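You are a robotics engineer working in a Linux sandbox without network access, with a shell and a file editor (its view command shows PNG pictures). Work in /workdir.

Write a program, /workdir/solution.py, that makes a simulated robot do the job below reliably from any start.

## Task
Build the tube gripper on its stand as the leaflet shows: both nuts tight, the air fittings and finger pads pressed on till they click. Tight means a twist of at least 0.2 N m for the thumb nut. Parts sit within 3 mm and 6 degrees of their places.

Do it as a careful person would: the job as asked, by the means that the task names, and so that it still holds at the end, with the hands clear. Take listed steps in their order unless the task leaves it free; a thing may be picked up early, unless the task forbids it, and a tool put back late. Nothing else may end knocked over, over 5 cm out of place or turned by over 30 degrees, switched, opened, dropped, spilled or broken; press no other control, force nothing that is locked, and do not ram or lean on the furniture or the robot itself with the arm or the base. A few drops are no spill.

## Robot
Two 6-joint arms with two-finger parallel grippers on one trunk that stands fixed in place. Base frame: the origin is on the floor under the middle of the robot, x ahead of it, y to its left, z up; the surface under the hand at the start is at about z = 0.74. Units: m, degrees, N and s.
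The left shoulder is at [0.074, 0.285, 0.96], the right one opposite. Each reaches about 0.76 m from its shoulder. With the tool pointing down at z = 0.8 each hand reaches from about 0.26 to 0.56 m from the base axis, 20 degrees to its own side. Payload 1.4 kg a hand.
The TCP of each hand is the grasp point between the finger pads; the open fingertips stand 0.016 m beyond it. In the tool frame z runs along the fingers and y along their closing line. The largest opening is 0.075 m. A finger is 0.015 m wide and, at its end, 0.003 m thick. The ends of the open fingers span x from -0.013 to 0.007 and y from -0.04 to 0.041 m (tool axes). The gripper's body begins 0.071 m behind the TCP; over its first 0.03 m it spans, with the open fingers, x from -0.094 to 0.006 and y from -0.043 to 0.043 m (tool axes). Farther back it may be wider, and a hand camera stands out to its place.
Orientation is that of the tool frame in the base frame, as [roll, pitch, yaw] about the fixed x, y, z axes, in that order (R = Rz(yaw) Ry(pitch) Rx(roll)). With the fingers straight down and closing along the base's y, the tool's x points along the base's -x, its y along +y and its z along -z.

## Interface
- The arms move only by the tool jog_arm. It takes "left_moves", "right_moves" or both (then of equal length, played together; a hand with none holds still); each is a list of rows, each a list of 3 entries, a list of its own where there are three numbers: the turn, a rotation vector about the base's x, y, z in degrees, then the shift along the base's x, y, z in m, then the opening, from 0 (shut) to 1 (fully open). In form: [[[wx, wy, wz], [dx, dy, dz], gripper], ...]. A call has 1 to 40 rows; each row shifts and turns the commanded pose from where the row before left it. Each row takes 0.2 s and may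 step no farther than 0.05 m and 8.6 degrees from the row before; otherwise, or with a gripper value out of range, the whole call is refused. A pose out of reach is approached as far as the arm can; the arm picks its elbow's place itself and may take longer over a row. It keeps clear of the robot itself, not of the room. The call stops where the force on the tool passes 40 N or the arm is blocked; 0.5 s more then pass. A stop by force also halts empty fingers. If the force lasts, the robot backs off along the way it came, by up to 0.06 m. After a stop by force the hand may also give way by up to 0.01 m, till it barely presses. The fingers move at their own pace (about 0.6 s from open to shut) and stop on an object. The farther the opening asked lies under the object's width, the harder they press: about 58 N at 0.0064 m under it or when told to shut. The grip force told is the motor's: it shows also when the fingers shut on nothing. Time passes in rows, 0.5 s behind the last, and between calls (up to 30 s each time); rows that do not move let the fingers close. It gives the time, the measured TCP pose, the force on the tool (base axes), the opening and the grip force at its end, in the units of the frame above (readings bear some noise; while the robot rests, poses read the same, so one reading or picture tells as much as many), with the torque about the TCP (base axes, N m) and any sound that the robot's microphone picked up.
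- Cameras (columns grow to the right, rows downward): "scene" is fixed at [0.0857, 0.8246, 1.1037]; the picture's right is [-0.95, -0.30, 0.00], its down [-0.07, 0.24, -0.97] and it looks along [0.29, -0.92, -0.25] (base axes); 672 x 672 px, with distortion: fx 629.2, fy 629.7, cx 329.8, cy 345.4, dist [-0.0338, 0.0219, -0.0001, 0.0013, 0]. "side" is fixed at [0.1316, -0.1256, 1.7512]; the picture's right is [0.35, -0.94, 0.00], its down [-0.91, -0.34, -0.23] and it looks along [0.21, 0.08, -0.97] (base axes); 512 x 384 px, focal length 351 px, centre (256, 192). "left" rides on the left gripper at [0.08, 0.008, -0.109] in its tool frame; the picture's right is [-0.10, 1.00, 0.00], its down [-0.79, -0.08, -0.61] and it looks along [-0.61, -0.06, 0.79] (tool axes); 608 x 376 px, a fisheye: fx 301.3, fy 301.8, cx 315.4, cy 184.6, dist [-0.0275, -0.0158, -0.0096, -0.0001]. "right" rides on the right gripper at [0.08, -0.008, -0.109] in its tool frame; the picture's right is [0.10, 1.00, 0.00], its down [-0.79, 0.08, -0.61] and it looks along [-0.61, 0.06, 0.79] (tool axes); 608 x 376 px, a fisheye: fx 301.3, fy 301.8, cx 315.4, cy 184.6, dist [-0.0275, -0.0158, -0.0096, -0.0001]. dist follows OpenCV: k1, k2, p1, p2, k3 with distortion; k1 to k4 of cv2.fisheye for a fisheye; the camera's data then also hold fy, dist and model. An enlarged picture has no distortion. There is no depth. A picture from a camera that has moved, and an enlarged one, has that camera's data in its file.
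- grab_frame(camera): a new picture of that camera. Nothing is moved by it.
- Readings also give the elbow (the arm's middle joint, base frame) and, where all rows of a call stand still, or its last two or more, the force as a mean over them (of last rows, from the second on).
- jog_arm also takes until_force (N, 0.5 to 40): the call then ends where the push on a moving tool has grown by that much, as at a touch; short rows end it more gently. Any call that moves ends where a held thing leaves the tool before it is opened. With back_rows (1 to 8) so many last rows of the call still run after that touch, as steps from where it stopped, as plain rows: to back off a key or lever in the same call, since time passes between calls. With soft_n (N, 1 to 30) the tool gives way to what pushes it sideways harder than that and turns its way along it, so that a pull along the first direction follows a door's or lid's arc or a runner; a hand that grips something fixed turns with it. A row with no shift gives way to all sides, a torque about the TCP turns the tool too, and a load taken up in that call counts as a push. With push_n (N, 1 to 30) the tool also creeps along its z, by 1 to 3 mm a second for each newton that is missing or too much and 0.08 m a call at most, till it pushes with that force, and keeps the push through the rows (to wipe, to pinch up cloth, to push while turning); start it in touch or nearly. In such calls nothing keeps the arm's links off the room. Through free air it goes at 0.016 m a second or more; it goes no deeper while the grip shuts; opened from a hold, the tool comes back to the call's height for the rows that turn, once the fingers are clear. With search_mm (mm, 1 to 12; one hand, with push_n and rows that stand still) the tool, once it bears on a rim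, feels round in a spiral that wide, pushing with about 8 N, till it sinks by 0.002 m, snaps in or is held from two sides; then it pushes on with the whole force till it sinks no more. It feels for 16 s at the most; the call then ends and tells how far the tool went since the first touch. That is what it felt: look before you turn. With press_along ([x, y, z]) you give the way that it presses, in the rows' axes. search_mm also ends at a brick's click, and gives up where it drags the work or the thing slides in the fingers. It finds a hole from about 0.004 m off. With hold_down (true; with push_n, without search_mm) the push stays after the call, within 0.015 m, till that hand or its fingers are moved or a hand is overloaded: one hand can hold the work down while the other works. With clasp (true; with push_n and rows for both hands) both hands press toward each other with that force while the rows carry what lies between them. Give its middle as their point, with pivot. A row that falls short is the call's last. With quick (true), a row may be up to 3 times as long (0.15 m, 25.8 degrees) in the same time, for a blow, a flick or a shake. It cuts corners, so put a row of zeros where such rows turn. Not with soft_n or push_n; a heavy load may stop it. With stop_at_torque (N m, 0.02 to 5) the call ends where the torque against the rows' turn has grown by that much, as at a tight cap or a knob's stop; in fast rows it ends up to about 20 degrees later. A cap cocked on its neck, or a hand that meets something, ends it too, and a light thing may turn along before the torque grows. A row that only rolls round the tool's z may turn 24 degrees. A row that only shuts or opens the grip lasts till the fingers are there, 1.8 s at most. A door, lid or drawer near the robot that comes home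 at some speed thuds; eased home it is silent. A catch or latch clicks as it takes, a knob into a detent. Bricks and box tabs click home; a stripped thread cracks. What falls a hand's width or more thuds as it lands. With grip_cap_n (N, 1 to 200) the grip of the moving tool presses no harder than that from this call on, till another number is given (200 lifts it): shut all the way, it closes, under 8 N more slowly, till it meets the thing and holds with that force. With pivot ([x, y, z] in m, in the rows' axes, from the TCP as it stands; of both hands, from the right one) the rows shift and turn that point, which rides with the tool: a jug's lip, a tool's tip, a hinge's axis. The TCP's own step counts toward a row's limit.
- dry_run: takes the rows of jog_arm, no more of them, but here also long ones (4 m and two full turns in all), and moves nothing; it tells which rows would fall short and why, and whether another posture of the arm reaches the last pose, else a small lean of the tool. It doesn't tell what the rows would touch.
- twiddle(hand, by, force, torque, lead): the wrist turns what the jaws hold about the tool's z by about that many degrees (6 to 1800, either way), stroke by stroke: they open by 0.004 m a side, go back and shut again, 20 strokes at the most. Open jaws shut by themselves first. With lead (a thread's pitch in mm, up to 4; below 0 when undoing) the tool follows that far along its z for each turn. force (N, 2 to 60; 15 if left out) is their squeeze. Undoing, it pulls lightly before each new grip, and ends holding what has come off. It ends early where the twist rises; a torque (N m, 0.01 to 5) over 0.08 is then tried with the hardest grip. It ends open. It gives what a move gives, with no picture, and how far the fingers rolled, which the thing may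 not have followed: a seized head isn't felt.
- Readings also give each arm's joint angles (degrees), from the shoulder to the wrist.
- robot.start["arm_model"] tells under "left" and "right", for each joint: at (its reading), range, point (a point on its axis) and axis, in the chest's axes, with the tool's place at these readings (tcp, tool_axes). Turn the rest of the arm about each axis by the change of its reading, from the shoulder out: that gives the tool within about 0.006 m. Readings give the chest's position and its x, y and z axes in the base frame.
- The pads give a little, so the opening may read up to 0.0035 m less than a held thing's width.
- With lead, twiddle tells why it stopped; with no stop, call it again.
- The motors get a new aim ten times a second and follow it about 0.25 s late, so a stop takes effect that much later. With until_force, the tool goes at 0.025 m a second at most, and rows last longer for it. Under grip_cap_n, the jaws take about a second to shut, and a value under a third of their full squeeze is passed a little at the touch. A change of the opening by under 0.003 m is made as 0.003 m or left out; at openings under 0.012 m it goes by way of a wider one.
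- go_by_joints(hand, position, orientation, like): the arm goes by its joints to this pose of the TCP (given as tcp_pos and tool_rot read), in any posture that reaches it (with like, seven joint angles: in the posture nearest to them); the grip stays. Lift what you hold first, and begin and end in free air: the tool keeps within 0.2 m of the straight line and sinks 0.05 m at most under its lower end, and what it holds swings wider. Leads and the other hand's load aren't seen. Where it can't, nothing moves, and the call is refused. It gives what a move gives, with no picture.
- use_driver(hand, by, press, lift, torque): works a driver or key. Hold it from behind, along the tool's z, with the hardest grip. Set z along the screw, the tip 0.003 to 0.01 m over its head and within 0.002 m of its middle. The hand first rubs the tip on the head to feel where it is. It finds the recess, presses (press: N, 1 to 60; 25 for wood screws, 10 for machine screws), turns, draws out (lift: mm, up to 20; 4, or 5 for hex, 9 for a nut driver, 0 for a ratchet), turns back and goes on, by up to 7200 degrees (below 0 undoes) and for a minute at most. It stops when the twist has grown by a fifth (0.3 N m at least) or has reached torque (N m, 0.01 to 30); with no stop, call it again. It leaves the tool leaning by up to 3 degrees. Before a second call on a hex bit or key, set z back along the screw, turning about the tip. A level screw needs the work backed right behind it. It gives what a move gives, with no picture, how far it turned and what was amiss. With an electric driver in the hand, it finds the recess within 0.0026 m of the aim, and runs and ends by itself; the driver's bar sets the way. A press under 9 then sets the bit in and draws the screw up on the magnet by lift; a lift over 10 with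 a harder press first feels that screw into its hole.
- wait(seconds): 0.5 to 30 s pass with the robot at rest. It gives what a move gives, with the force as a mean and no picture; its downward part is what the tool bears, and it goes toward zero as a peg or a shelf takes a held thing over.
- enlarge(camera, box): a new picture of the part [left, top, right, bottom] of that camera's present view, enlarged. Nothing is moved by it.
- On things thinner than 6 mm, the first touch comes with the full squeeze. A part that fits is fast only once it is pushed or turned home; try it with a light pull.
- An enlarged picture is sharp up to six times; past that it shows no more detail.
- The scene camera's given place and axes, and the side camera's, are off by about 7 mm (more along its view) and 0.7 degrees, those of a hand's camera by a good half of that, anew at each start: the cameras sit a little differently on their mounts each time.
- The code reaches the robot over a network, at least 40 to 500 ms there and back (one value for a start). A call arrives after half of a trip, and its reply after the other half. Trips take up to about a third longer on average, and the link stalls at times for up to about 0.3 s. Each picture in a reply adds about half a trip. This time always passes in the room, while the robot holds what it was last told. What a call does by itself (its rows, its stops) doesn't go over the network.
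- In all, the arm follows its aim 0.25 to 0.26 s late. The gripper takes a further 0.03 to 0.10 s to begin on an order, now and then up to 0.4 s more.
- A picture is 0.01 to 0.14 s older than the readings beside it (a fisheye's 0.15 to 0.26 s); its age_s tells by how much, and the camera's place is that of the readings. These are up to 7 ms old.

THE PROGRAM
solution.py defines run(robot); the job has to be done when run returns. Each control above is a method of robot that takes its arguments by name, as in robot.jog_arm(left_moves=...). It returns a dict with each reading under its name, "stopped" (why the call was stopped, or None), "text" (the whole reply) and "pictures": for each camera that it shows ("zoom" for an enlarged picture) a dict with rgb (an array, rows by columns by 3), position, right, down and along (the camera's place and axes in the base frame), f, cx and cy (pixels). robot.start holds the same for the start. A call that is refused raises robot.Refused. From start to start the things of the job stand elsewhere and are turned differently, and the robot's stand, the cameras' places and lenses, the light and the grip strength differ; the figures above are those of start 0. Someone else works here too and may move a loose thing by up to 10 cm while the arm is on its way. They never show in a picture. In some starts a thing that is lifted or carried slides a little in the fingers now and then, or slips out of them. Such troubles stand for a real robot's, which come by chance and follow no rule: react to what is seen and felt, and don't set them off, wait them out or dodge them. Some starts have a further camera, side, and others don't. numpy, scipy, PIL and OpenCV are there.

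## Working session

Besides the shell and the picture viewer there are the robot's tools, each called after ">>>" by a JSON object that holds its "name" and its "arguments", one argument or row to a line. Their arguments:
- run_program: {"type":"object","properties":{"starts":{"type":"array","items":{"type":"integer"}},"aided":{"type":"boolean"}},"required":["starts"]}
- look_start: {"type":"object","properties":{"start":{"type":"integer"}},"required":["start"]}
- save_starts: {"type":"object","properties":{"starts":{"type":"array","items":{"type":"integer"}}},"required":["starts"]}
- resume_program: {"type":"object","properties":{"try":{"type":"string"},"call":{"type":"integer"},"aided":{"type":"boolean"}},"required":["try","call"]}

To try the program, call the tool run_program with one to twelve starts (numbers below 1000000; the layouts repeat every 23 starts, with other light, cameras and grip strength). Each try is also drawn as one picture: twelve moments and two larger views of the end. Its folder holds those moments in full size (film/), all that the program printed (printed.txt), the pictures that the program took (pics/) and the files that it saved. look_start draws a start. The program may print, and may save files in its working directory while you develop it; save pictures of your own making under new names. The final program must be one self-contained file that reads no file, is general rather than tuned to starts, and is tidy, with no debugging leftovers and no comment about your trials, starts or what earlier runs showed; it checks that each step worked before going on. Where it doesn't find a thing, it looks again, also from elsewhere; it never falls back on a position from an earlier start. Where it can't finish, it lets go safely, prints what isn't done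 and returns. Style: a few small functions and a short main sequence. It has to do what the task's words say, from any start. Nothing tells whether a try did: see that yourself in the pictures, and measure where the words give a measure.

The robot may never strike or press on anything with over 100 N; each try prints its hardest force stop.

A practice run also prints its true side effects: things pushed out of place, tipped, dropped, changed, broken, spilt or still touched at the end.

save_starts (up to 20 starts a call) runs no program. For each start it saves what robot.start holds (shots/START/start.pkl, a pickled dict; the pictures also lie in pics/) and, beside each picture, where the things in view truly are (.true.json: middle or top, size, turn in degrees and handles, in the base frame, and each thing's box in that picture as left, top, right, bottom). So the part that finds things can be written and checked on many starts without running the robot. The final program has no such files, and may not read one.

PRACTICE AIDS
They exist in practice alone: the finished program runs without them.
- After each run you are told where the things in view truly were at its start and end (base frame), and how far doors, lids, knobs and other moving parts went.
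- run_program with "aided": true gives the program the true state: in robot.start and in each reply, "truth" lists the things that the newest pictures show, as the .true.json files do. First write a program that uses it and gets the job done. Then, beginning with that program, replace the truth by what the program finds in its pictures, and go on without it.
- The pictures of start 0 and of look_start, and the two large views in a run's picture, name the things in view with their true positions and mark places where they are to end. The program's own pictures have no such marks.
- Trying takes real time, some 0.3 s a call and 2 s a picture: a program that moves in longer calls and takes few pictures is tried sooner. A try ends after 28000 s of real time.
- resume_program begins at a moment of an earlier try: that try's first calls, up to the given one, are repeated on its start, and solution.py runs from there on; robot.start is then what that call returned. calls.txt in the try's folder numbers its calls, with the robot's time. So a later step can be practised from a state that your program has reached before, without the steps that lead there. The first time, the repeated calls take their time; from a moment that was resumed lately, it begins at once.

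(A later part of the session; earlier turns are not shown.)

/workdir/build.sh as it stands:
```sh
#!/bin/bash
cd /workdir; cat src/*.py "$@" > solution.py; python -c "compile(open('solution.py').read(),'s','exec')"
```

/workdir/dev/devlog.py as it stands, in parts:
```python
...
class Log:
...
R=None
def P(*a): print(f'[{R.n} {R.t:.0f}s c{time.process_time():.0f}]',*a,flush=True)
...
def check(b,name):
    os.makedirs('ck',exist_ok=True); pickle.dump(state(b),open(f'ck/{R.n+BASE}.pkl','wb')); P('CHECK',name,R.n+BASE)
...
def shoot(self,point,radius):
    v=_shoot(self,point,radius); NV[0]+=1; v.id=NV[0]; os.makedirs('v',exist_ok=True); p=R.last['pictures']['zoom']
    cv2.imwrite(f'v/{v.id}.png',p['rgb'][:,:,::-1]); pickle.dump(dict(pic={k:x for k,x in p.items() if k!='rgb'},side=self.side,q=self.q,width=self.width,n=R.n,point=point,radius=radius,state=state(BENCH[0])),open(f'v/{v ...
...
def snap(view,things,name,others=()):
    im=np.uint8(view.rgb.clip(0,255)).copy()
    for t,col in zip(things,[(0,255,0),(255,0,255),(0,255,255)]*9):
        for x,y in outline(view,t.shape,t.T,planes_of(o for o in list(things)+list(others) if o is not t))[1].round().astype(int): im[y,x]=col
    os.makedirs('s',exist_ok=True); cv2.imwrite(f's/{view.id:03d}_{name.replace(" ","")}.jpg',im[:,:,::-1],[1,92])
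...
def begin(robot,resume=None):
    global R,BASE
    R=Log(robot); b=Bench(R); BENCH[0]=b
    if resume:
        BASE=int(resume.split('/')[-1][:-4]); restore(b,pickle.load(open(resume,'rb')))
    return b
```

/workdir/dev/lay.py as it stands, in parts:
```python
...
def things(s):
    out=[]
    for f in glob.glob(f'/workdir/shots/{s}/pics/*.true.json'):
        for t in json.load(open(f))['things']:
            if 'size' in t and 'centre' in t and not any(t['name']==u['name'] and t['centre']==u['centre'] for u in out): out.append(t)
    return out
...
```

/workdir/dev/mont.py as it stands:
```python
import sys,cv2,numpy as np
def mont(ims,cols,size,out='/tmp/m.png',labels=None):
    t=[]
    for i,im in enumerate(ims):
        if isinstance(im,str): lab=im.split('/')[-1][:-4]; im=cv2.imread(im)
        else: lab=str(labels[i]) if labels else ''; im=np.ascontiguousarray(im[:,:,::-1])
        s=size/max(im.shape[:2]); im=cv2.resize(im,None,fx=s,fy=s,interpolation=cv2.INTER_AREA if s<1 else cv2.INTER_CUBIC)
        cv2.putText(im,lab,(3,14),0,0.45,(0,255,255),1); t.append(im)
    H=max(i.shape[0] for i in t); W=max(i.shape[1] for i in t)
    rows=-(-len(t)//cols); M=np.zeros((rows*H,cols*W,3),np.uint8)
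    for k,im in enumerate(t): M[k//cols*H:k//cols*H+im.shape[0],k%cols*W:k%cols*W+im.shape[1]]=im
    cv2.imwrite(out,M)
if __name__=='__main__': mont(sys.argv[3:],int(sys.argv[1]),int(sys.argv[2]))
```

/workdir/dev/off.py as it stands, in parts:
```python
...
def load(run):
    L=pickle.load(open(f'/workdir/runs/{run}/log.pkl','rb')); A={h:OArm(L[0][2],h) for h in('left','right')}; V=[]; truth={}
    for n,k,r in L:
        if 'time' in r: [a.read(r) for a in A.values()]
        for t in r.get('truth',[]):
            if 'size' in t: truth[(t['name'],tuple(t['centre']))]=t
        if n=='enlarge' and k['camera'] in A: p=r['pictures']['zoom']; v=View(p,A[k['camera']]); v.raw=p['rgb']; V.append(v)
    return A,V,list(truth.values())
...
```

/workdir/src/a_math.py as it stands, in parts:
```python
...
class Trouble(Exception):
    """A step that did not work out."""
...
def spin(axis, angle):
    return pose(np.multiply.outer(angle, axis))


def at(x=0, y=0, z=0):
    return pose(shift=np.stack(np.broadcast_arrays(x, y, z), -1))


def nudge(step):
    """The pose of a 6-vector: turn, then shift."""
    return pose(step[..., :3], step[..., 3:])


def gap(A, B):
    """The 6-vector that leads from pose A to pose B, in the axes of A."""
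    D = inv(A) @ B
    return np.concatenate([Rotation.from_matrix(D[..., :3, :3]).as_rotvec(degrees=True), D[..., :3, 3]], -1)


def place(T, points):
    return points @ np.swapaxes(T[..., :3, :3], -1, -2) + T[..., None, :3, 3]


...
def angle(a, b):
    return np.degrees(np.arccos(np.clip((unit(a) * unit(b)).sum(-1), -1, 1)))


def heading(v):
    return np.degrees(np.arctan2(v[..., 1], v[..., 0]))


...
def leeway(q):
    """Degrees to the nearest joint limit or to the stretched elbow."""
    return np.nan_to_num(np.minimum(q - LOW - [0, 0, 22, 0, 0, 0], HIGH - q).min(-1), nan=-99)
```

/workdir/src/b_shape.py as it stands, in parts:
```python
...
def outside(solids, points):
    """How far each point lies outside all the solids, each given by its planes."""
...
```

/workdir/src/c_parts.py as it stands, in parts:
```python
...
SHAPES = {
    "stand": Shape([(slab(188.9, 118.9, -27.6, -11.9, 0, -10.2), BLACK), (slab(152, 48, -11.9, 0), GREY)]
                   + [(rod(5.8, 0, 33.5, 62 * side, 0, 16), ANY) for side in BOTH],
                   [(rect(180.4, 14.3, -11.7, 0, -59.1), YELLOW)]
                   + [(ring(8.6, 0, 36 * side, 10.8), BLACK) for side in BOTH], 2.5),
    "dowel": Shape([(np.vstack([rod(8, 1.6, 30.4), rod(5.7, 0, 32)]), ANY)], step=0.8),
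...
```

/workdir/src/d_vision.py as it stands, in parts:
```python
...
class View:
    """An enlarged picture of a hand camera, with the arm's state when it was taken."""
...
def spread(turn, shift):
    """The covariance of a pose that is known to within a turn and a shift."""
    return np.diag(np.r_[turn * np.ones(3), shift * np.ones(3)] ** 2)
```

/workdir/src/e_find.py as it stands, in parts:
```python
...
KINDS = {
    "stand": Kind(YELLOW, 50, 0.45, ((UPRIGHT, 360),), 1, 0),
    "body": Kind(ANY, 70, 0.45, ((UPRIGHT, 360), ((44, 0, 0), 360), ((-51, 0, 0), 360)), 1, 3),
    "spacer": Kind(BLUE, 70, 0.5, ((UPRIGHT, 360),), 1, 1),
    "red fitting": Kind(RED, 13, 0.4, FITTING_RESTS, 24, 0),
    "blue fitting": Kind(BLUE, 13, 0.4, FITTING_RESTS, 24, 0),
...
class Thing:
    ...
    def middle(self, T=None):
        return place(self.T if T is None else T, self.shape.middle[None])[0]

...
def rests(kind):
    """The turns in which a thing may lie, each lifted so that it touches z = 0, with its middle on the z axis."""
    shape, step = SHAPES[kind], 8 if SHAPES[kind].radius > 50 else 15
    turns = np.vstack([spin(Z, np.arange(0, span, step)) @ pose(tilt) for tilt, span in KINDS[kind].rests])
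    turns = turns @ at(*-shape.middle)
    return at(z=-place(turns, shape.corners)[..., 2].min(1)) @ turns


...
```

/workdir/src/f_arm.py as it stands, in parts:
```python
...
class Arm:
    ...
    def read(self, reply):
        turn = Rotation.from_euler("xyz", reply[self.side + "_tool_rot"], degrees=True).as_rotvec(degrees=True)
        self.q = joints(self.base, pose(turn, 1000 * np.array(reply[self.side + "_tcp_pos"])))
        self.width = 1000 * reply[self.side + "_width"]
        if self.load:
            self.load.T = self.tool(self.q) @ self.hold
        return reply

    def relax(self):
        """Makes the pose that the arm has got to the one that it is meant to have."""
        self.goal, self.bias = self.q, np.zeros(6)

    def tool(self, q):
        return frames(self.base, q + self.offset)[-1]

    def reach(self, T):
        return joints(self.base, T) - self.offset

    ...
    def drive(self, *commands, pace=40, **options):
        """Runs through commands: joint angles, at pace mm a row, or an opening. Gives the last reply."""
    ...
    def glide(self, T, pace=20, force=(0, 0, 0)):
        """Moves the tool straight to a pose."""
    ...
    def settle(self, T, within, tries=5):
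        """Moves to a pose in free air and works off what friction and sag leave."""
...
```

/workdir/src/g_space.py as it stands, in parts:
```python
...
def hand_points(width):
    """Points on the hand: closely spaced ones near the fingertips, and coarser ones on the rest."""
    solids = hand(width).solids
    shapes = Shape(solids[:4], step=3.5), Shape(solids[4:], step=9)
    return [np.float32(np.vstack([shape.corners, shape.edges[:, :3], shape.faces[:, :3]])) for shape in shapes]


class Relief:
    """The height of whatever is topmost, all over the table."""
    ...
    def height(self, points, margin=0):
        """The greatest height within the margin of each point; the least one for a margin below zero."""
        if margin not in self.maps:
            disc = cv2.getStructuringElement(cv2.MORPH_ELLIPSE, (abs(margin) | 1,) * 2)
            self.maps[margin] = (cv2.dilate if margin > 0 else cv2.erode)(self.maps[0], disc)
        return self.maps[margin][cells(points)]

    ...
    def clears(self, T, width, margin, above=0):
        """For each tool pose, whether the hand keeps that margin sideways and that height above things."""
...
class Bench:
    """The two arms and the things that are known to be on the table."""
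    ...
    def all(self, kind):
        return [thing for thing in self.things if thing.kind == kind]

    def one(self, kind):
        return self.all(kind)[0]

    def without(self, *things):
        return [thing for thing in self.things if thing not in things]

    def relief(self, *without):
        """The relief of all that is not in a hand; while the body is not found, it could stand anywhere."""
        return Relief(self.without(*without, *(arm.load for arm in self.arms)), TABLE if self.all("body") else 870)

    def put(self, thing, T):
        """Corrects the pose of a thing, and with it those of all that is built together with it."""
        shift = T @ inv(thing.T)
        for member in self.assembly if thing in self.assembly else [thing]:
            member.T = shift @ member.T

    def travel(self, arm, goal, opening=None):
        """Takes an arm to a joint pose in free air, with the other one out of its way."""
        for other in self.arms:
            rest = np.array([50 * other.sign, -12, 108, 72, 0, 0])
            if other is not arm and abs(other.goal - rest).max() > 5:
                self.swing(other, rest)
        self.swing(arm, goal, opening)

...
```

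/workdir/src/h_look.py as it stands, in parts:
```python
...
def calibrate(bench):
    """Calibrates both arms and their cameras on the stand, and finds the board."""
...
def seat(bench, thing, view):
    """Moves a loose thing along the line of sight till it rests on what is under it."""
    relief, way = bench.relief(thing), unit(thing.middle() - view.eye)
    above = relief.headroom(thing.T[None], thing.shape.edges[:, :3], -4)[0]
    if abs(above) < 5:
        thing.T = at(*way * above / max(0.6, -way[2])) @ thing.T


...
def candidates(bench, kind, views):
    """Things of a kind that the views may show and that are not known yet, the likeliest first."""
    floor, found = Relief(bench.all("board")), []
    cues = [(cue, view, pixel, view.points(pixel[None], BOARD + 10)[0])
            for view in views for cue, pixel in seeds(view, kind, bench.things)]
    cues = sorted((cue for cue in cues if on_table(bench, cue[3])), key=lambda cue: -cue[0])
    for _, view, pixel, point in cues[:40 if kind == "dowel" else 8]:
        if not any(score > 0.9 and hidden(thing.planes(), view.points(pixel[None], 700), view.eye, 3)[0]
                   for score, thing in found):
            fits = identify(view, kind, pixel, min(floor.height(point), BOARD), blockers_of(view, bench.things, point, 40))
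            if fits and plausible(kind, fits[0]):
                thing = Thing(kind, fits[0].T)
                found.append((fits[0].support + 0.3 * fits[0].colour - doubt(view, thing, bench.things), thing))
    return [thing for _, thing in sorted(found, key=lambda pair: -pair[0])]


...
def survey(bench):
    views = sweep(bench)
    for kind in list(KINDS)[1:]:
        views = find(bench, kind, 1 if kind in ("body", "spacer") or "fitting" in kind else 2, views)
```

```bash
cd /workdir; python - <<'E'
s=open('src/h_look.py').read()
s=s.replace('''    floor, found = Relief(bench.all("board")), []
''','''    floor = Relief(bench.all("board"))
    found = [(2, Thing(kind, bench.one("board").T @ at(x, 35))) for x in (135, 180) if kind == "sensor"]
''')
open('src/h_look.py','w').write(s)
E
cat > src/i_plan.py <<'E'
# ---------------------------------------------------------------- choosing grips

# Where a part may be gripped: the closing line's turn from the part's y, the width there, the point, and a cost.
HOLDS = {
    "dowel": ((0, 8, (0, 0, 25), 0), (0, 8, (0, 0, 20), 0.5)),
    "spacer": [(0, 44, (x, 0, 6), abs(x) / 20) for x in (0, -25, 25)],
    "body": ((90, 42, (0, 0, 100), 0), (90, 42, (0, 0, 87), 0.3), (0, 29.6, (0, 0, 59), 1.5)),
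    "nut": ((0, 25.5, (0, 0, 10.5), 0),),
    "sensor": ((0, 8, (0, 0, 37), 0), (90, 10, (0, 0, 37), 0)),
    "red fitting": ((0, 13.3, (0, 0, 29), 0),),
    "blue fitting": ((0, 13.3, (0, 0, 29), 0),),
    "finger": ((0, 20, (0, 0, 24), 0), (90, 16, (0, 0, 24), 0)),
    "pad": ((0, 20, (0, 0, 11), 0), (90, 16, (0, 0, 11), 0)),
}
TOUCHES = ((0, 8, 0), (0, 12, 0.5), (3.5, 13, 1.5), (-4, 13, 1.5))  # x and z on the finger's face, and a cost
ROOMS = ((16, 6, 0), (11, 2, 2), (6, 0, 6))  # opening beyond the width, margin round the hand, and a cost
REGRIP, RISE = 6, 45
Move = collections.namedtuple("Move", "arm grip width opening T release final")


@functools.cache
def grips(kind):
    """The tool's poses in the part's frame, by grip and by the part's symmetry, with each grip's width and cost."""
    spins, rows = KINDS[kind].spins, []
    for (turn, width, point, cost), (x, z, more), lean, flip in itertools.product(
            HOLDS[kind], TOUCHES, range(-180, 180, 15), (0, 180) if spins == 1 else (0,)):
        G = at(*point) @ spin(Z, turn + flip) @ spin(Y, 180 - lean) @ at(-x, 0, -z)
        points = place(G, np.vstack(hand_points(round(width + 2)))[::2])
        if outside(SHAPES[kind].planes, points).min() > 0 and (kind != "body" or x == 0):
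            rows.append((spin(Z, np.arange(spins) * 360 / spins) @ G, width, cost + more))
    return [np.array(column) for column in zip(*rows)]


def rate(arm, relief, kind, poses, leaning, rise=RISE):
    """For each pose of a part and each grip: the cost, the best of the alike grips, and the opening."""
    G, widths, costs = grips(kind)
    slope, down = np.einsum("nj,kvja->ankv", poses[:, 2, :3], G[..., :3, 1:3])
    n, k, v = np.nonzero((down < -0.2) & (abs(slope) < 0.7))
    T = poses[n] @ G[k, v]
    room = np.minimum(leeway(arm.reach(T)), leeway(arm.reach(at(z=rise) @ T)))
    cost = costs[k] + (angle(T[:, :3, 2], -Z) / leaning) ** 2 + (18 - room).clip(0) / 5 + 8 * slope[n, k, v] ** 2
    table, openings = np.full(down.shape, np.inf), np.zeros(down.shape)
    for width, (more, margin, dearer) in itertools.product(np.unique(widths), ROOMS):
        i = np.flatnonzero((widths[k] == width) & (room > 3) & np.isinf(table[n, k, v]))
        i = i[relief.clears(T[i], width + more, margin)]
        table[n[i], k[i], v[i]], openings[n[i], k[i], v[i]] = cost[i] + dearer, width + more
    best = table.argmin(2)[..., None]
    return table.min(2), best[..., 0], np.take_along_axis(openings, best, 2)[..., 0]


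def resting_places(bench, relief, thing):
    """Poses in which a thing could be put down: flat, clear of others and handy for the arms."""
    shape, board = thing.shape, bench.one("board").T
    spots = place(board, np.mgrid[-400:301:10, -140:141:10, 0:1].reshape(3, -1).T)
    spots, chosen = spots[spots[:, 0] > 265], set()
    for margin in (int(shape.radius) + 28, int(0.5 * shape.radius) + 12):
        flat = spots[relief.height(spots, margin) - relief.height(spots, -margin) < 1]
        for handy in ((400, 300), (400, -300), (330, 0), (400, 130), (400, -130)):
            chosen |= {tuple(spot) for spot in flat[np.argsort(norm(flat[:, :2] - handy, axis=1))[:1]]}
        if len(chosen) > 2 and shape.radius < 50:
            break
    spots = np.array(sorted(chosen)).reshape(-1, 3)
    spots[:, 2] = relief.height(spots)
    turns = rests(thing.kind)
    turns = turns[(abs(turns[:, 2, :3]).max(1) > 0.999) & (heading(turns[:, :3, 0] + turns[:, :3, 2]).round() % 2 == 0)]
    poses = (at(*spots.T)[:, None] @ turns).reshape(-1, 4, 4)
    low = place(poses, shape.edges[::4, :3])
    return poses[(relief.height(low, 8).max(1) - relief.height(low, -4).min(1)) < 1]


def plan(bench, thing, goals, rise, leaning=30):
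    """The next move for a thing: to one of the goals, or to a resting place from where another grip gets it there."""
    relief, (G, widths, _) = bench.relief(thing), grips(thing.kind)

    def both(poses, *details):
        return [np.hstack(tables) for tables in zip(*(rate(arm, relief, thing.kind, poses, *details) for arm in bench.arms))]

    here, poses = both(thing.T[None], 50), np.array(goals)
    there = both(poses, leaning, rise)
    total = here[0] + there[0]
    if not total.min() < there[0].min() + REGRIP + 3:
        stages = resting_places(bench, relief, thing)
        if len(stages):
            between, onward = both(stages, 50), there[0].min(0)
            for _ in range(2):
                via = between[0] + REGRIP + (between[0] + onward).min(1, keepdims=True)
                onward = np.minimum(onward, via.min(0))
            total, poses = np.vstack([total, here[0] + via]), np.vstack([poses, stages])
            there = [np.vstack(pair) for pair in zip(there, between)]
    if np.isinf(total.min()):
        raise Trouble(f"no grip gets the {thing.kind} to its place")
    n, column = np.unravel_index(total.argmin(), total.shape)
    k = column % len(G)
    grip = G[k, here[1][0, column]]
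    return Move(bench.arms[column // len(G)], grip, widths[k], here[2][0, column],
                poses[n] @ G[k, there[1][n, column]] @ inv(grip), there[2][n, column], n < len(goals))


E
cat > src/j_hand.py <<'E'
# ---------------------------------------------------------------- picking and placing

def observe(bench, arm, thing, reach=8):
    """Corrects a thing's pose from where the arm is."""
    view = arm.shoot(thing.middle(), 0.85 * thing.shape.radius + reach + 4)
    built = thing in bench.assembly
    fit = match(view, thing, bench.without(thing), reach, spread([0.4, 0.4, 1], [3, 3, 2]) if built else spread(3, 4))
    if fit.support < 0.85 * KINDS[thing.kind].support or fit.colour < 0.3:
        raise Trouble(f"the {thing.kind} is not where it was")
    bench.put(thing, fit.T)
    if not built:
        seat(bench, thing, view)


def feel_hold(bench, arm):
    """Corrects how the load sits between the fingers."""
    thing = arm.load
    view = arm.shoot(thing.middle(), thing.shape.radius + 5)
    about_tool = gap(arm.hold, at(z=10) @ nudge(np.eye(6) / 1e3) @ at(z=-10) @ arm.hold) * 1e3
    cov = about_tool.T @ spread([1.5, 5, 1.5], [2.5, 0.5, 2.5]) @ about_tool
    fit = match(view, thing, (), 6, cov)
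    if fit.support < 0.3:
        raise Trouble(f"the {thing.kind} does not sit in the hand as it should")
    arm.hold, thing.T = inv(view.tool) @ fit.T, fit.T


def hover(arm, T, rise):
    """The joint pose that far above a tool pose, or as high as the arm gets."""
    q = arm.reach(at(z=np.linspace(rise, min(rise, RISE), 5)) @ T)
    return q[np.argmax(leeway(q) > 2)]


def pick(bench, thing, move):
    arm = move.arm
    rise = max(RISE, place(thing.T, thing.shape.corners)[:, 2].max() + 35 - (thing.T @ move.grip)[2, 3])
    bench.travel(arm, hover(arm, thing.T @ move.grip, rise), move.opening)
    observe(bench, arm, thing)
    T = thing.T @ move.grip
    arm.settle(at(z=min(rise, RISE) - 15) @ T, 1.5)
    arm.settle(T, 1)
    arm.drive(0)
    if abs(arm.width + 1.6 - move.width) > 2.5:
        raise Trouble(f"the fingers missed the {thing.kind}")
    arm.load, arm.hold = thing, inv(arm.tool(arm.q)) @ thing.T
    arm.hold[1, 3] = inv(move.grip)[1, 3]
    arm.glide(arm.tool(hover(arm, T, rise)))
    feel_hold(bench, arm)


def release(arm, opening):
    """Lets go where the tool is, and rises."""
    arm.load = None
    arm.relax()
    arm.drive(arm.q, arm.q, opening)
    arm.glide(arm.tool(hover(arm, arm.tool(arm.q), RISE)))


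def put_down(bench, move):
    arm = move.arm
    T = move.T @ inv(arm.hold)
    bench.travel(arm, hover(arm, T, RISE))
    arm.settle(at(z=6) @ T, 2)
    arm.glide(at(z=-2) @ T, 4, -1.5 * Z)
    release(arm, move.release)


def fetch(bench, thing, goals, rise, leaning=30):
    """Gets a thing into a grip that suits one of the goals, putting it down on the way if need be."""
    for _ in range(5):
        move = plan(bench, thing, goals, rise, leaning)
        pick(bench, thing, move)
        if move.final:
            return move
        put_down(bench, move)
    raise Trouble(f"the {thing.kind} does not come into a suitable grip")


E
cat >> dev/devlog.py <<'E'
_match=match
def match(view,thing,others,reach,cov):
    f=_match(view,thing,others,reach,cov); LASTFIT[:]=[view,f]; return f
LASTFIT=[]
def wrapfit(name):
    g=globals()[name]
    def h(b,arm,*a,**k):
        t=a[0] if a else arm.load; T0=t.T if a else arm.hold
        try: return g(b,arm,*a,**k)
        finally:
            v,f=LASTFIT; snap(v,[Thing(t.kind,f.T)],name[:3]+'_'+t.kind,b.without(t) if a else ()); T1=t.T if a else arm.hold
            P(' ',name,t.kind,'v',v.id,'sup %.2f col %.2f'%(f.support,f.colour),'turn',gap(T0,T1)[:3].round(1),'shift',(t.middle(T1)-t.middle(T0)).round(1),'sd',np.sqrt(np.diag(f.cov)).round(2))
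    globals()[name]=h
wrapfit('observe'); wrapfit('feel_hold')
_plan=plan
def plan(b,t,*a,**k):
    m=_plan(b,t,*a,**k); P('plan',t.kind,m.arm.side,'w',m.width,'open',m.opening,m.release,'tilt',angle((t.T@m.grip)[:3,2],-Z).round(),angle((m.T@m.grip)[:3,2],-Z).round(),'q',m.arm.reach(t.T@m.grip).round(),m.arm.reach(m.T@m.grip).round(),'final' if m.final else ('stage',m.T[:3,3].round(),angle(m.T[:3,2],Z).round())); return m
E
cat > dev/m2.py <<'E'
def report(arm,tag,target):
    d=gap(target,arm.load.T); P('   ',tag,'part-goal turn',d[:3].round(1),'shift',d[3:].round(1),'F',R.last.get(arm.side+'_ft_force'),'w',round(arm.width,1))
def approach(b,move,host,travel):
    arm=move.arm; seat_=inv(host.T)@move.T; at_=lambda h:host.T@seat_@at(z=h)@inv(arm.hold)
    b.travel(arm,hover(arm,at_(travel),20)); observe(b,arm,host)
    arm.settle(at_(travel+7),1.5); feel_hold(b,arm); observe(b,arm,host,3)
    arm.settle(at_(travel+3),.5); report(arm,'above',host.T@seat_); return at_,host.T@seat_
def search(arm,push,mm=4):
    r=arm.read(arm.robot.jog_arm(**{arm.side+'_moves':[[[0,0,0],[0,0,0],0]]*2},push_n=push,search_mm=mm,press_along=[0,0,-1])); P('search',r['stopped']); arm.relax(); arm.aim=arm.q
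def run(robot):
    b=begin(robot)
    try:
        calibrate(b); check(b,'cal'); survey(b); check(b,'survey'); stand=b.one('stand')
        for t,x in zip(b.all('dowel'),(-36,36)):
            g=stand.T@at(x,10.8,-10); m=fetch(b,t,[g,g@at(z=32)@spin(Y,180)],40); check(b,'held')
            if m.T[2,2]<0: m=m._replace(T=m.T@at(z=32)@spin(Y,180)); m.arm.hold=m.arm.hold@at(z=32)@spin(Y,180)
            arm=m.arm; at_,goal=approach(b,m,stand,10); check(b,'above')
            if x<0:
                for h,F in((8,0),(6,2),(0,3),(0,6),(0,12),(0,20)): arm.glide(at_(h),4,-F*Z); report(arm,(h,F),goal)
            else: search(arm,12); report(arm,'searched',goal)
            release(arm,m.release); observe(b,arm,t); P('dowel in stand',(inv(stand.T)@t.T)[:3,3]); b.assembly.append(t); check(b,'dowel')
    except Trouble as e: P('TROUBLE',e)
E
./build.sh dev/devlog.py dev/m2.py
cat > dev/p1.py <<'E'
import sys,time; src=''.join(open(f'/workdir/src/{f}').read() for f in sorted(__import__('os').listdir('/workdir/src')) if f.endswith('.py')); exec(compile(src,'lib','exec'))
np.set_printoptions(suppress=True,precision=2,linewidth=190)
import pickle
class FR:
    def __init__(s,n=0): s.start=pickle.load(open(f'/workdir/shots/{n}/start.pkl','rb'))
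def restore(b,S):
    b.things=[]
    for d in S['things']: t=Thing(d['kind'],d['T']); t.__dict__.update(d); b.things.append(t)
    b.assembly=[b.things[i] for i in S['assembly']]
    for a,d in zip(b.arms,S['arms']):
        a.__dict__.update(d); a.load=b.things[a.load] if a.load else None
    return b
def loadview(run,i,b=None):
    d=pickle.load(open(f'/workdir/runs/{run}/v/{i}.pkl','rb')); b=b or restore(Bench(FR()),d['state']); a=[a for a in b.arms if a.side==d['side']][0]; a.q,a.width=d['q'],d['width']
    raw=cv2.imread(f'/workdir/runs/{run}/v/{i}.png')[:,:,::-1]; v=View({**d['pic'],'rgb':raw},a); v.raw=np.ascontiguousarray(raw); v.id=i; v.d=d; return v,b
if __name__=='__main__':
    v,b=loadview('016_start0',40); stand=b.one('stand'); print([len(p) for p in hand_points(30)])
    for k,rel in(('spacer',at()),('body',at(z=12)),('red fitting',at(-16,-40,48)),('pad',at(18,0,122)),('nut',at(62,0,19))):
        t0=time.time(); G=grips(k)[0]; t1=time.time(); t=b.all(k)[-1]; m=plan(b,t,[stand.T@rel],45)
        print(k,G.shape,round(t1-t0,1),round(time.time()-t1,1),m.arm.side,'w',m.width,'open',m.opening,m.release,'tilt',angle((t.T@m.grip)[:3,2],-Z).round(),angle((m.T@m.grip)[:3,2],-Z).round(),'q',m.arm.reach(t.T@m.grip).round(),m.arm.reach(m.T@m.grip).round(),m.final,m.T[:3,3])
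E
cd dev; python p1.py
```

```text
[762, 1271]
spacer (540, 1, 4, 4) 0.2 0.1 left w 44 open 60.0 60.0 tilt 0.0 0.0 q [-48.  18. 138.  22.  -0.  39.] [-44.  62.  52.  65.  -0.  45.] True [419.37  -3.53 779.64]
body (105, 1, 4, 4) 0.3 0.2 left w 42.0 open 58.0 58.0 tilt 15.0 15.0 q [ -5.  22. 109.  47. -16. -87.] [-40.  44.  64.  60. -10. -40.] True [419.42  -3.51 791.64]
red fitting (96, 24, 4, 4) 0.1 0.1 right w 13.3 open 29.3 29.3 tilt 34.0 60.0 q [ 33.  51.  83.  11. -11. -18.] [ 68.  55.  80.  56.  57. -74.] True [379.56  12.53 827.77]
pad (192, 2, 4, 4) 0.1 0.7 left w 20 open 36.0 36.0 tilt 4.0 0.0 q [-55.  42.  96.  39.   3.  -5.] [-52.  48.  86.  45.  -1.   7.] False [309.1  -12.82 758.  ]
nut (96, 24, 4, 4) 0.1 0.1 right w 25.5 open 41.5 41.5 tilt 14.0 60.0 q [13. 67. 50. 53.  9. 20.] [ 34.  23. 144. -50.   2.   3.] True [419.51 -65.49 798.77]
```

>>> {"name": "run_program", "arguments": {
  "starts": [0]
}}

```text
start 0: the program ran to its end; ended at 219 s after 162 calls; force stops 0; side effects: none; picture: runs/017_start0/film.png
truly, at the start (base frame, m): gripper stand middle [0.416, 0.0, 0.782], turned -89.0 degrees; spacer plate middle [0.238, 0.156, 0.756], turned -87.0 degrees; gripper body middle [0.406, 0.265, 0.81], turned -9.0 degrees; dowel pin middle [0.244, -0.126, 0.766], turned -75.0 degrees; jaw sensor middle [0.427, -0.135, 0.772], turned -89.0 degrees; gripper finger middle [0.456, -0.218, 0.767], turned 114.0 degrees; dowel pin middle [0.472, -0.125, 0.766], turned -111.0 degrees; jaw sensor middle [0.428, -0.18, 0.772], turned -89.0 degrees; gripper finger middle [0.246, -0.181, 0.767], turned 126.0 degrees; thumb nut middle [0.562, -0.2, 0.752], turned 111.0 degrees; red air fitting middle [0.518, 0.017, 0.757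], turned -127.0 degrees; finger pad middle [0.319, -0.224, 0.758], turned 30.0 degrees; thumb nut middle [0.552, -0.259, 0.758], turned 7.0 degrees; blue air fitting middle [0.508, -0.107, 0.757], turned -63.0 degrees; finger pad middle [0.268, -0.01, 0.758], turned 122.0 degrees; beige kit board middle [0.391, 0.0, 0.752], turned -89.0 degrees
truly, at the end (base frame, m): gripper stand middle [0.416, 0.0, 0.782], turned -89.0 degrees; spacer plate middle [0.238, 0.156, 0.756], turned -87.0 degrees; gripper body middle [0.406, 0.265, 0.81], turned -9.0 degrees; dowel pin middle [0.244, -0.126, 0.766], turned -75.0 degrees; jaw sensor middle [0.427, -0.135, 0.772], turned -89.0 degrees; gripper finger middle [0.456, -0.218, 0.767], turned 114.0 degrees; dowel pin middle [0.437, 0.036, 0.785], turned -94.0 degrees; jaw sensor middle [0.428, -0.18, 0.772], turned -89.0 degrees; gripper finger middle [0.246, -0.181, 0.767], turned 126.0 degrees; thumb nut middle [0.562, -0.2, 0.752], turned 112.0 degrees; red air fitting middle [0.519, 0.016, 0.758], turned -48.0 degrees; finger pad middle [0.319, -0.224, 0.758], turned 30.0 degrees; thumb nut middle [0.552, -0.259, 0.758], turned 7.0 degrees; blue air fitting middle [0.509, -0.106, 0.758], turned 17.0 degrees; finger pad middle [0.268, -0.01, 0.758], turned 122.0 degrees; beige kit board middle [0.391, 0.0, 0.752], turned -89.0 degrees
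truly, parts that move: brown mailer left front ear turns from 90 (shut) to 0 (open) degrees: -0 at the start, -0 to -0 on the way, -0 at the end
] moved 1.9 tilt 2.0 sup 0.87 col 0.87 doubt 0.11
[116 162s c17] inspect sensor True v 36 [ 418.8 -184.9  770.5] moved 2.0 tilt 2.0 sup 0.90 col 0.92 doubt 0.09
[119 165s c18] inspect finger True v 37 [ 446.8 -223.7  767. ] moved 0.9 tilt 0.0 sup 0.87 col 1.00 doubt 0.16
[122 169s c18] inspect finger True v 38 [ 235.8 -183.4  767. ] moved 1.6 tilt 0.0 sup 0.88 col 0.99 doubt 0.28
[125 173s c20] inspect dowel True v 39 [ 463.6 -130.8  766. ] moved 11.4 tilt 0.0 sup 0.87 col 1.00 doubt 0.18
[129 181s c20] inspect dowel True v 40 [215.8 250.2 745.2] moved 10.8 tilt 85.0 sup 0.45 col 1.00 doubt 0.23
[129 181s c20] CHECK survey 129
[129 181s c20] plan dowel right w 8 open 24.0 24.0 tilt 0.0 0.0 q [17. 46. 85. 46. -1. 95.] [37. 59. 57. 62. -1. 98.] final
[133 189s c20]   observe dowel v 41 sup 0.85 col 1.00 turn [-0.1  0.1 -1.4] shift [-0.2  3.   0. ] sd [0.14 0.09 2.   0.1  0.19 0.51]
[141 197s c20]   feel_hold dowel v 42 sup 0.71 col 1.00 turn [ 0.1 -0.  -0.4] shift [-0.2 -0.1  0.2] sd [0.16 0.1  1.33 0.09 0.19 0.37]
[141 197s c20] CHECK held 141
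[144 200s c21]   observe stand v 43 sup 0.72 col 0.79 turn [0.  0.4 0.2] shift [-1.   1.4  0.7] sd [0.21 0.14 0.07 0.1  0.08 0.23]
[148 204s c21]   feel_hold dowel v 44 sup 0.82 col 1.00 turn [0.7 0.  0.7] shift [-0.7 -0.   1. ] sd [0.16 0.09 1.3  0.08 0.19 0.37]
[150 205s c21]   observe stand v 45 sup 0.71 col 0.70 turn [ 0.   0.  -0.1] shift [ 0.4 -0.4  0.2] sd [0.19 0.13 0.07 0.1  0.08 0.21]
[152 207s c21]     above part-goal turn [0.1 0.  0.3] shift [ 0.2 -0.1 12.4] F [-4.2, -2.9, -0.1] w 6.7
[152 207s c21] CHECK above 152
[153 208s c21]     (8, 0) part-goal turn [ 0.2 -0.1  0.2] shift [1.1 0.3 9.6] F [0.7, 0.3, 1.1] w 6.7
[154 209s c21]     (6, 2) part-goal turn [0.1 0.  0.4] shift [-0.3  0.9  3.1] F [7.4, 6.2, 0.0] w 6.7
[155 210s c21]     (0, 3) part-goal turn [-0.1  0.2  0.1] shift [-0.7 -0.2 -2.8] F [-2.0, -1.7, 2.3] w 6.7
[156 211s c21]     (0, 6) part-goal turn [-0.2  0.2  0.1] shift [-0.6  0.4 -3.6] F [-0.9, -0.6, 5.6] w 6.7
[157 213s c21]     (0, 12) part-goal turn [-0.2  0.3  0. ] shift [-0.7 -0.6 -4.6] F [3.4, 2.7, 10.8] w 6.7
[158 214s c21]     (0, 20) part-goal turn [-0.6  0.7  0. ] shift [-2.2 -0.6 -6.9] F [-2.8, -2.8, 17.8] w 6.7
[162 218s c21]   observe dowel v 46 sup 0.61 col 1.00 turn [ 4.4  1.6 -1.5] shift [2.7 0.1 0.3] sd [0.87 0.46 2.47 0.35 0.74 0.73]
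[162 218s c21] dowel in stand [-36.01  10.8  -16.58]
[162 218s c21] CHECK dowel 162
[162 218s c21] TROUBLE no grip gets the dowel to its place
```

```bash
cd /workdir; python - <<'E'
s=open('dev/m2.py').read()
open('dev/mh.py','w').write(s[:s.index('def run(')]+'''
def upright(m):
    if m.T[2,2]<0:
        f=FLIP[m.arm.load.kind]; m=m._replace(T=m.T@f); m.arm.hold=m.arm.hold@f; m.arm.load.T=m.arm.load.T@f
    return m
FLIP={'dowel':at(z=32)@spin(Y,180),'finger':at(z=34)@spin(Y,180),'spacer':at(z=12.3)@spin(Y,180)}
def get(b,t,g,rise,lean=30): return upright(fetch(b,t,[g]+([g@FLIP[t.kind]] if t.kind in FLIP else []),rise,lean))
def done(b,arm,m,goal):
    t=arm.load; release(arm,m.release); t.T=goal; v=arm.shoot(t.middle(),t.shape.radius+10); f=match(v,t,b.without(t),5,spread(1,[1.5,1.5,3])); snap(v,[Thing(t.kind,f.T)],'done_'+t.kind,b.without(t))
    P('done',t.kind,'v',v.id,'sup %.2f'%f.support,gap(goal,f.T).round(1)); b.assembly.append(t); check(b,t.kind)
''')
E
cat > dev/m3.py <<'E'
def run(robot):
    b=begin(robot,'/workdir/runs/017_start0/ck/162.pkl')
    try:
        stand=b.one('stand'); d0,t=b.all('dowel'); d0.T=stand.T@at(-36,10.8,-12); t.T=at(235,-129,750)
        m=get(b,t,stand.T@at(36,10.8,-12),40); arm=m.arm; at_,goal=approach(b,m,stand,12)
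        arm.settle(at(2,2,0)@at_(14),.5); report(arm,'offset',goal); search(arm,8); report(arm,'searched',goal); done(b,arm,m,goal)
        for kind,z,tr in(('spacer',0,33.5),('body',12,21.5)):
            t=b.one(kind); m=get(b,t,stand.T@at(z=z),tr+25); arm=m.arm; P('bias',arm.bias,'aim-q',arm.aim-arm.q,'F',R.wait(seconds=.5)[arm.side+'_ft_force']); at_,goal=approach(b,m,stand,tr); P('bias',arm.bias); check(b,'above')
            for h,F in((tr-2,0),(tr-5,1),(tr-9,2),(6,2),(0,3),(0,6)):
                arm.glide(at_(h),4,-F*Z); report(arm,(h,F),goal)
                if F>1 and gap(goal,t.T)[5]>h+5: search(arm,8); report(arm,'searched',goal)
            done(b,arm,m,goal)
    except Trouble as e: P('TROUBLE',e)
E
./build.sh dev/devlog.py dev/mh.py dev/m3.py
```

```text
(no output)
```

>>> {"name": "resume_program", "arguments": {
  "try": "017_start0",
  "call": 162
}}

```text
start 0: the program crashed; ended at 219 s after 0 calls; force stops 0; side effects: none; picture: runs/018_start0/film.png
truly, at the start (base frame, m): gripper stand middle [0.416, 0.0, 0.782], turned -89.0 degrees; spacer plate middle [0.238, 0.156, 0.756], turned -87.0 degrees; gripper body middle [0.406, 0.265, 0.81], turned -9.0 degrees; dowel pin middle [0.244, -0.126, 0.766], turned -75.0 degrees; jaw sensor middle [0.427, -0.135, 0.772], turned -89.0 degrees; gripper finger middle [0.456, -0.218, 0.767], turned 114.0 degrees; dowel pin middle [0.472, -0.125, 0.766], turned -111.0 degrees; jaw sensor middle [0.428, -0.18, 0.772], turned -89.0 degrees; gripper finger middle [0.246, -0.181, 0.767], turned 126.0 degrees; thumb nut middle [0.562, -0.2, 0.752], turned 111.0 degrees; red air fitting middle [0.518, 0.017, 0.757], turned -127.0 degrees; finger pad middle [0.319, -0.224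, 0.758], turned 30.0 degrees; thumb nut middle [0.552, -0.259, 0.758], turned 7.0 degrees; blue air fitting middle [0.508, -0.107, 0.757], turned -63.0 degrees; finger pad middle [0.268, -0.01, 0.758], turned 122.0 degrees; beige kit board middle [0.391, 0.0, 0.752], turned -89.0 degrees
truly, at the end (base frame, m): gripper stand middle [0.416, 0.0, 0.782], turned -89.0 degrees; spacer plate middle [0.238, 0.156, 0.756], turned -87.0 degrees; gripper body middle [0.406, 0.265, 0.81], turned -9.0 degrees; dowel pin middle [0.244, -0.126, 0.766], turned -75.0 degrees; jaw sensor middle [0.427, -0.135, 0.772], turned -89.0 degrees; gripper finger middle [0.456, -0.218, 0.767], turned 114.0 degrees; dowel pin middle [0.437, 0.036, 0.785], turned -94.0 degrees; jaw sensor middle [0.428, -0.18, 0.772], turned -89.0 degrees; gripper finger middle [0.246, -0.181, 0.767], turned 126.0 degrees; thumb nut middle [0.562, -0.2, 0.752], turned 112.0 degrees; red air fitting middle [0.519, 0.016, 0.758], turned -48.0 degrees; finger pad middle [0.319, -0.224, 0.758], turned 30.0 degrees; thumb nut middle [0.552, -0.259, 0.758], turned 7.0 degrees; blue air fitting middle [0.509, -0.106, 0.758], turned 17.0 degrees; finger pad middle [0.268, -0.01, 0.758], turned 122.0 degrees; beige kit board middle [0.391, 0.0, 0.752], turned -89.0 degrees
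truly, parts that move: brown mailer left front ear turns from 90 (shut) to 0 (open) degrees: -0 at the start, -0 to -0 on the way, -0 at the end
Traceback (most recent call last):
  File "solution.py", line 1260, in run
    b=begin(robot,'/workdir/runs/017_start0/ck/162.pkl')
  File "solution.py", line 1219, in begin
    R=Log(robot); b=Bench(R); BENCH[0]=b
                    ~~~~~^^^
  File "solution.py", line 741, in __init__
    self.arms = [Arm(robot, side) for side in ("left", "right")]
                 ~~~^^^^^^^^^^^^^
  File "solution.py", line 587, in __init__
    self.aim, picture = self.q, robot.start["pictures"][side]
                                ~~~~~~~~~~~~~~~~~~~~~~~^^^^^^
KeyError: 'left'
```

```bash
cd /workdir; python - <<'E'
s=open('dev/devlog.py').read()
s=s.replace("    R=Log(robot); b=Bench(R)","    R=Log(robot)\n    if resume: R.start=pickle.load(open('/workdir/shots/0/start.pkl','rb'))\n    b=Bench(R)")
open('dev/devlog.py','w').write(s)
E
./build.sh dev/devlog.py dev/mh.py dev/m3.py; tail -3 runs/017_start0/calls.txt | cut -c1-150; wc -l src/*.py | tail -1
```

```text
160 217.2 s jog_arm
161 218.3 s wait
162 218.5 s enlarge
 1164 total
```

>>> {"name": "resume_program", "arguments": {
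  "try": "017_start0",
  "call": 162
}}

```text
start 0: the program ran to its end; ended at 299 s after 59 calls; force stops 0; side effects: gr board is still touched; gr spacer is still touched; picture: runs/019_start0/film.png
truly, at the start (base frame, m): gripper stand middle [0.416, 0.0, 0.782], turned -89.0 degrees; spacer plate middle [0.238, 0.156, 0.756], turned -87.0 degrees; gripper body middle [0.406, 0.265, 0.81], turned -9.0 degrees; dowel pin middle [0.244, -0.126, 0.766], turned -75.0 degrees; jaw sensor middle [0.427, -0.135, 0.772], turned -89.0 degrees; gripper finger middle [0.456, -0.218, 0.767], turned 114.0 degrees; dowel pin middle [0.472, -0.125, 0.766], turned -111.0 degrees; jaw sensor middle [0.428, -0.18, 0.772], turned -89.0 degrees; gripper finger middle [0.246, -0.181, 0.767], turned 126.0 degrees; thumb nut middle [0.562, -0.2, 0.752], turned 111.0 degrees; red air fitting middle [0.518, 0.017, 0.757], turned -127.0 degrees; finger pad middle [0.319, -0.224, 0.758], turned 30.0 degrees; thumb nut middle [0.552, -0.259, 0.758], turned 7.0 degrees; blue air fitting middle [0.508, -0.107, 0.757], turned -63.0 degrees; finger pad middle [0.268, -0.01, 0.758], turned 122.0 degrees; beige kit board middle [0.391, 0.0, 0.752], turned -89.0 degrees
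truly, at the end (base frame, m): gripper stand middle [0.416, 0.0, 0.782], turned -89.0 degrees; spacer plate middle [0.222, 0.155, 0.762], turned -88.0 degrees; gripper body middle [0.406, 0.265, 0.81], turned -9.0 degrees; dowel pin middle [0.438, -0.035, 0.785], turned -30.0 degrees; jaw sensor middle [0.428, -0.135, 0.772], turned -89.0 degrees; gripper finger middle [0.456, -0.218, 0.767], turned 114.0 degrees; jaw sensor middle [0.428, -0.18, 0.772], turned -89.0 degrees; gripper finger middle [0.246, -0.181, 0.767], turned 126.0 degrees; thumb nut middle [0.562, -0.2, 0.752], turned 112.0 degrees; red air fitting middle [0.519, 0.016, 0.758], turned -48.0 degrees; thumb nut middle [0.552, -0.259, 0.758], turned 7.0 degrees; blue air fitting middle [0.509, -0.106, 0.758], turned 17.0 degrees; finger pad middle [0.268, -0.01, 0.758], turned 123.0 degrees; beige kit board middle [0.391, 0.0, 0.752], turned -89.0 degrees; green lead middle [0.539, 0.395, 0.743]; purple lead middle [0.54, 0.5, 0.743]
[0 218s c1] plan dowel right w 8 open 24.0 24.0 tilt 0.0 0.0 q [ 49.  20. 130.  27.  -1. -25.] [ 41.  50.  74.  54.  -2. -78.] final
[3 224s c1]   observe dowel v 1 sup 0.79 col 1.00 turn [-0.5  0.3  0.4] shift [-0.   0.1  0. ] sd [0.17 0.08 2.14 0.05 0.23 0.54]
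[16 237s c1]   feel_hold dowel v 2 sup 0.85 col 1.00 turn [ 0.1 -0.1 -0.1] shift [ 0.3 -0.2  0.6] sd [0.17 0.08 1.35 0.03 0.2  0.37]
[19 241s c2]   observe stand v 3 sup 0.73 col 0.82 turn [ 0.2 -0.5 -0.1] shift [ 1.  -1.6 -0.9] sd [0.17 0.15 0.08 0.1  0.09 0.23]
[24 245s c2]   feel_hold dowel v 4 sup 0.83 col 1.00 turn [-0.1 -0.  -1.2] shift [ 0.1 -0.  -0.2] sd [0.17 0.06 1.32 0.03 0.2  0.37]
[26 247s c2]   observe stand v 5 sup 0.71 col 0.79 turn [-0.1 -0.1 -0.1] shift [ 0.  -0.5  0. ] sd [0.16 0.14 0.08 0.1  0.09 0.21]
[32 253s c2]     above part-goal turn [ 0.1 -0.1 -0. ] shift [-0.3  0.5 15. ] F [2.0, 1.7, -0.6] w 6.7
[38 258s c2]     offset part-goal turn [0.2 0.3 0. ] shift [ 2.4  0.6 12.5] F [0.3, 0.4, -0.5] w 6.7
[39 277s c2]    > the right tool went since the first touch: [0.0, -0.0001, 0.0]
[39 277s c2] search None
[39 277s c2]     searched part-goal turn [-0.3  0.2 -1.1] shift [ 0.9 -1.1 -1.2] F [-9.2, -5.1, 11.0] w 6.4
[43 281s c2] done dowel v 6 sup 0.87 [-0.7 -0.3 -0.2  0.8 -1.   1.9]
[43 281s c2] CHECK dowel 205
[43 281s c2] plan spacer right w 44 open 55.0 60.0 tilt 15.0 15.0 q [ 69.  55.  72.  37.  -7. -21.] [ 39.  48.  77.  43. -13. -49.] final
[46 286s c3]   observe spacer v 7 sup 0.82 col 0.98 turn [-0.8  0.7  0.2] shift [1.3 0.9 0.3] sd [0.43 0.11 0.07 0.09 0.1  0.16]
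[59 298s c3] TROUBLE the fingers missed the spacer
```

```bash
cd /workdir; cat > dev/lg.py <<'E'
import sys,pickle,numpy as np
def log(run):
    L=[]; f=open(f'/workdir/runs/{run}/log.pkl','rb')
    while 1:
        try: L.append(pickle.load(f))
        except EOFError: return L
if __name__=='__main__':
  L=log(sys.argv[1]); a,b=int(sys.argv[2]),int(sys.argv[3])
  for i,(n,k,r) in list(enumerate(L))[a:b+1]:
    if n=='enlarge': continue
    h=[s for s in('left','right') if s+'_moves' in k or k.get('hand')==s] or [H]; H=h=h[0]; m=k.get(h+'_moves',[])
    print(i,n[:4],h[0],len(m),(np.sum([x[1] for x in m],0)*1000).round(1) if m else '',(np.array(r[h+'_tcp_pos'])*1000).round(1),r[h+'_tool_rot'],'F',r[h+'_ft_force'],'w',round(r[h+'_width']*1000,1),r.get('stopped') or '',r.get('sound',''))
E
python dev/lg.py 019_start0 44 59; ls runs/019_start0/film; rm -f /tmp/m.png; python dev/mont.py 2 600 runs/019_start0/s/007* runs/019_start0/film/$(ls runs/019_start0/film | tail -1)
```

```text
44 jog_ r 12 [-210.4  191.9  -25.8] [234.6 160.5 790.6] [179.9, 17.9, -87.9] F [-1.9, -4.1, 1.4] w 54.5  
45 wait r 0  [234.4 160.5 790.7] [179.9, 17.9, -87.8] F [-1.8, -1.7, 0.6] w 54.5  
47 jog_ r 1 [  1.6   0.8 -14.7] [235.3 163.1 777.2] [179.4, 18.4, -87.5] F [-0.3, -0.2, 1.1] w 54.5  
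48 jog_ r 1 [-2.   2.6 19.7] [233.  161.6 787.1] [178.6, 18.0, -88.5] F [-0.7, -0.8, -1.0] w 54.5  
49 jog_ r 1 [ 0.9  6.7 10.5] [234.2 169.1 798.8] [179.0, 19.6, -88.5] F [-1.8, -5.8, -1.7] w 54.5  
50 jog_ r 1 [-0.2  0.1  0.2] [235.2 168.8 799. ] [179.0, 19.6, -88.5] F [-0.1, -0.2, -1.3] w 54.5  
51 jog_ r 1 [-1.   0.4  0.3] [234.3 170.1 800.1] [179.2, 19.7, -88.8] F [1.2, 1.9, -0.9] w 54.5  
52 jog_ r 1 [-0.   0.  -0.2] [234.3 170.1 800. ] [179.2, 19.7, -88.8] F [0.2, 2.7, -0.9] w 54.5  
53 jog_ r 2 [  0.8   2.2 -30.4] [234.5 176.1 780.6] [179.3, 20.7, -88.8] F [-1.0, -3.1, 2.9] w 54.5  
54 jog_ r 1 [-0.2 -5.  -7.1] [234.  174.6 774.1] [178.6, 20.7, -88.9] F [-4.3, -10.1, 2.1] w 54.5  
55 jog_ r 1 [ 1.1 -1.4 -1.4] [233.9 174.7 774.1] [178.7, 20.5, -88.9] F [-2.0, -3.5, 2.2] w 54.5  
56 jog_ r 1 [ 0.8 -2.4 -1.6] [233.5 174.7 773.4] [178.9, 20.4, -88.7] F [-0.1, 0.7, 2.5] w 54.5  
57 jog_ r 1 [ 1.2 -2.2 -1. ] [233.4 173.3 772. ] [179.2, 20.3, -88.2] F [-3.3, -5.5, 3.3] w 54.7  
58 jog_ r 1 [1.7 0.2 0.3] [233.6 173.1 772.2] [179.3, 20.3, -88.2] F [0.0, 3.6, 2.5] w 54.5  
59 jog_ r 1 [0. 0. 0.] [217.3 172.5 772.4] [176.5, 19.7, -89.5] F [-3.6, 1.4, 3.0] w 11.7  
00_218s.png
01_230s.png
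02_230s.png
03_243s.png
04_243s.png
05_257s.png
06_257s.png
07_277s.png
08_277s.png
09_292s.png
10_292s.png
11_299s.png
```

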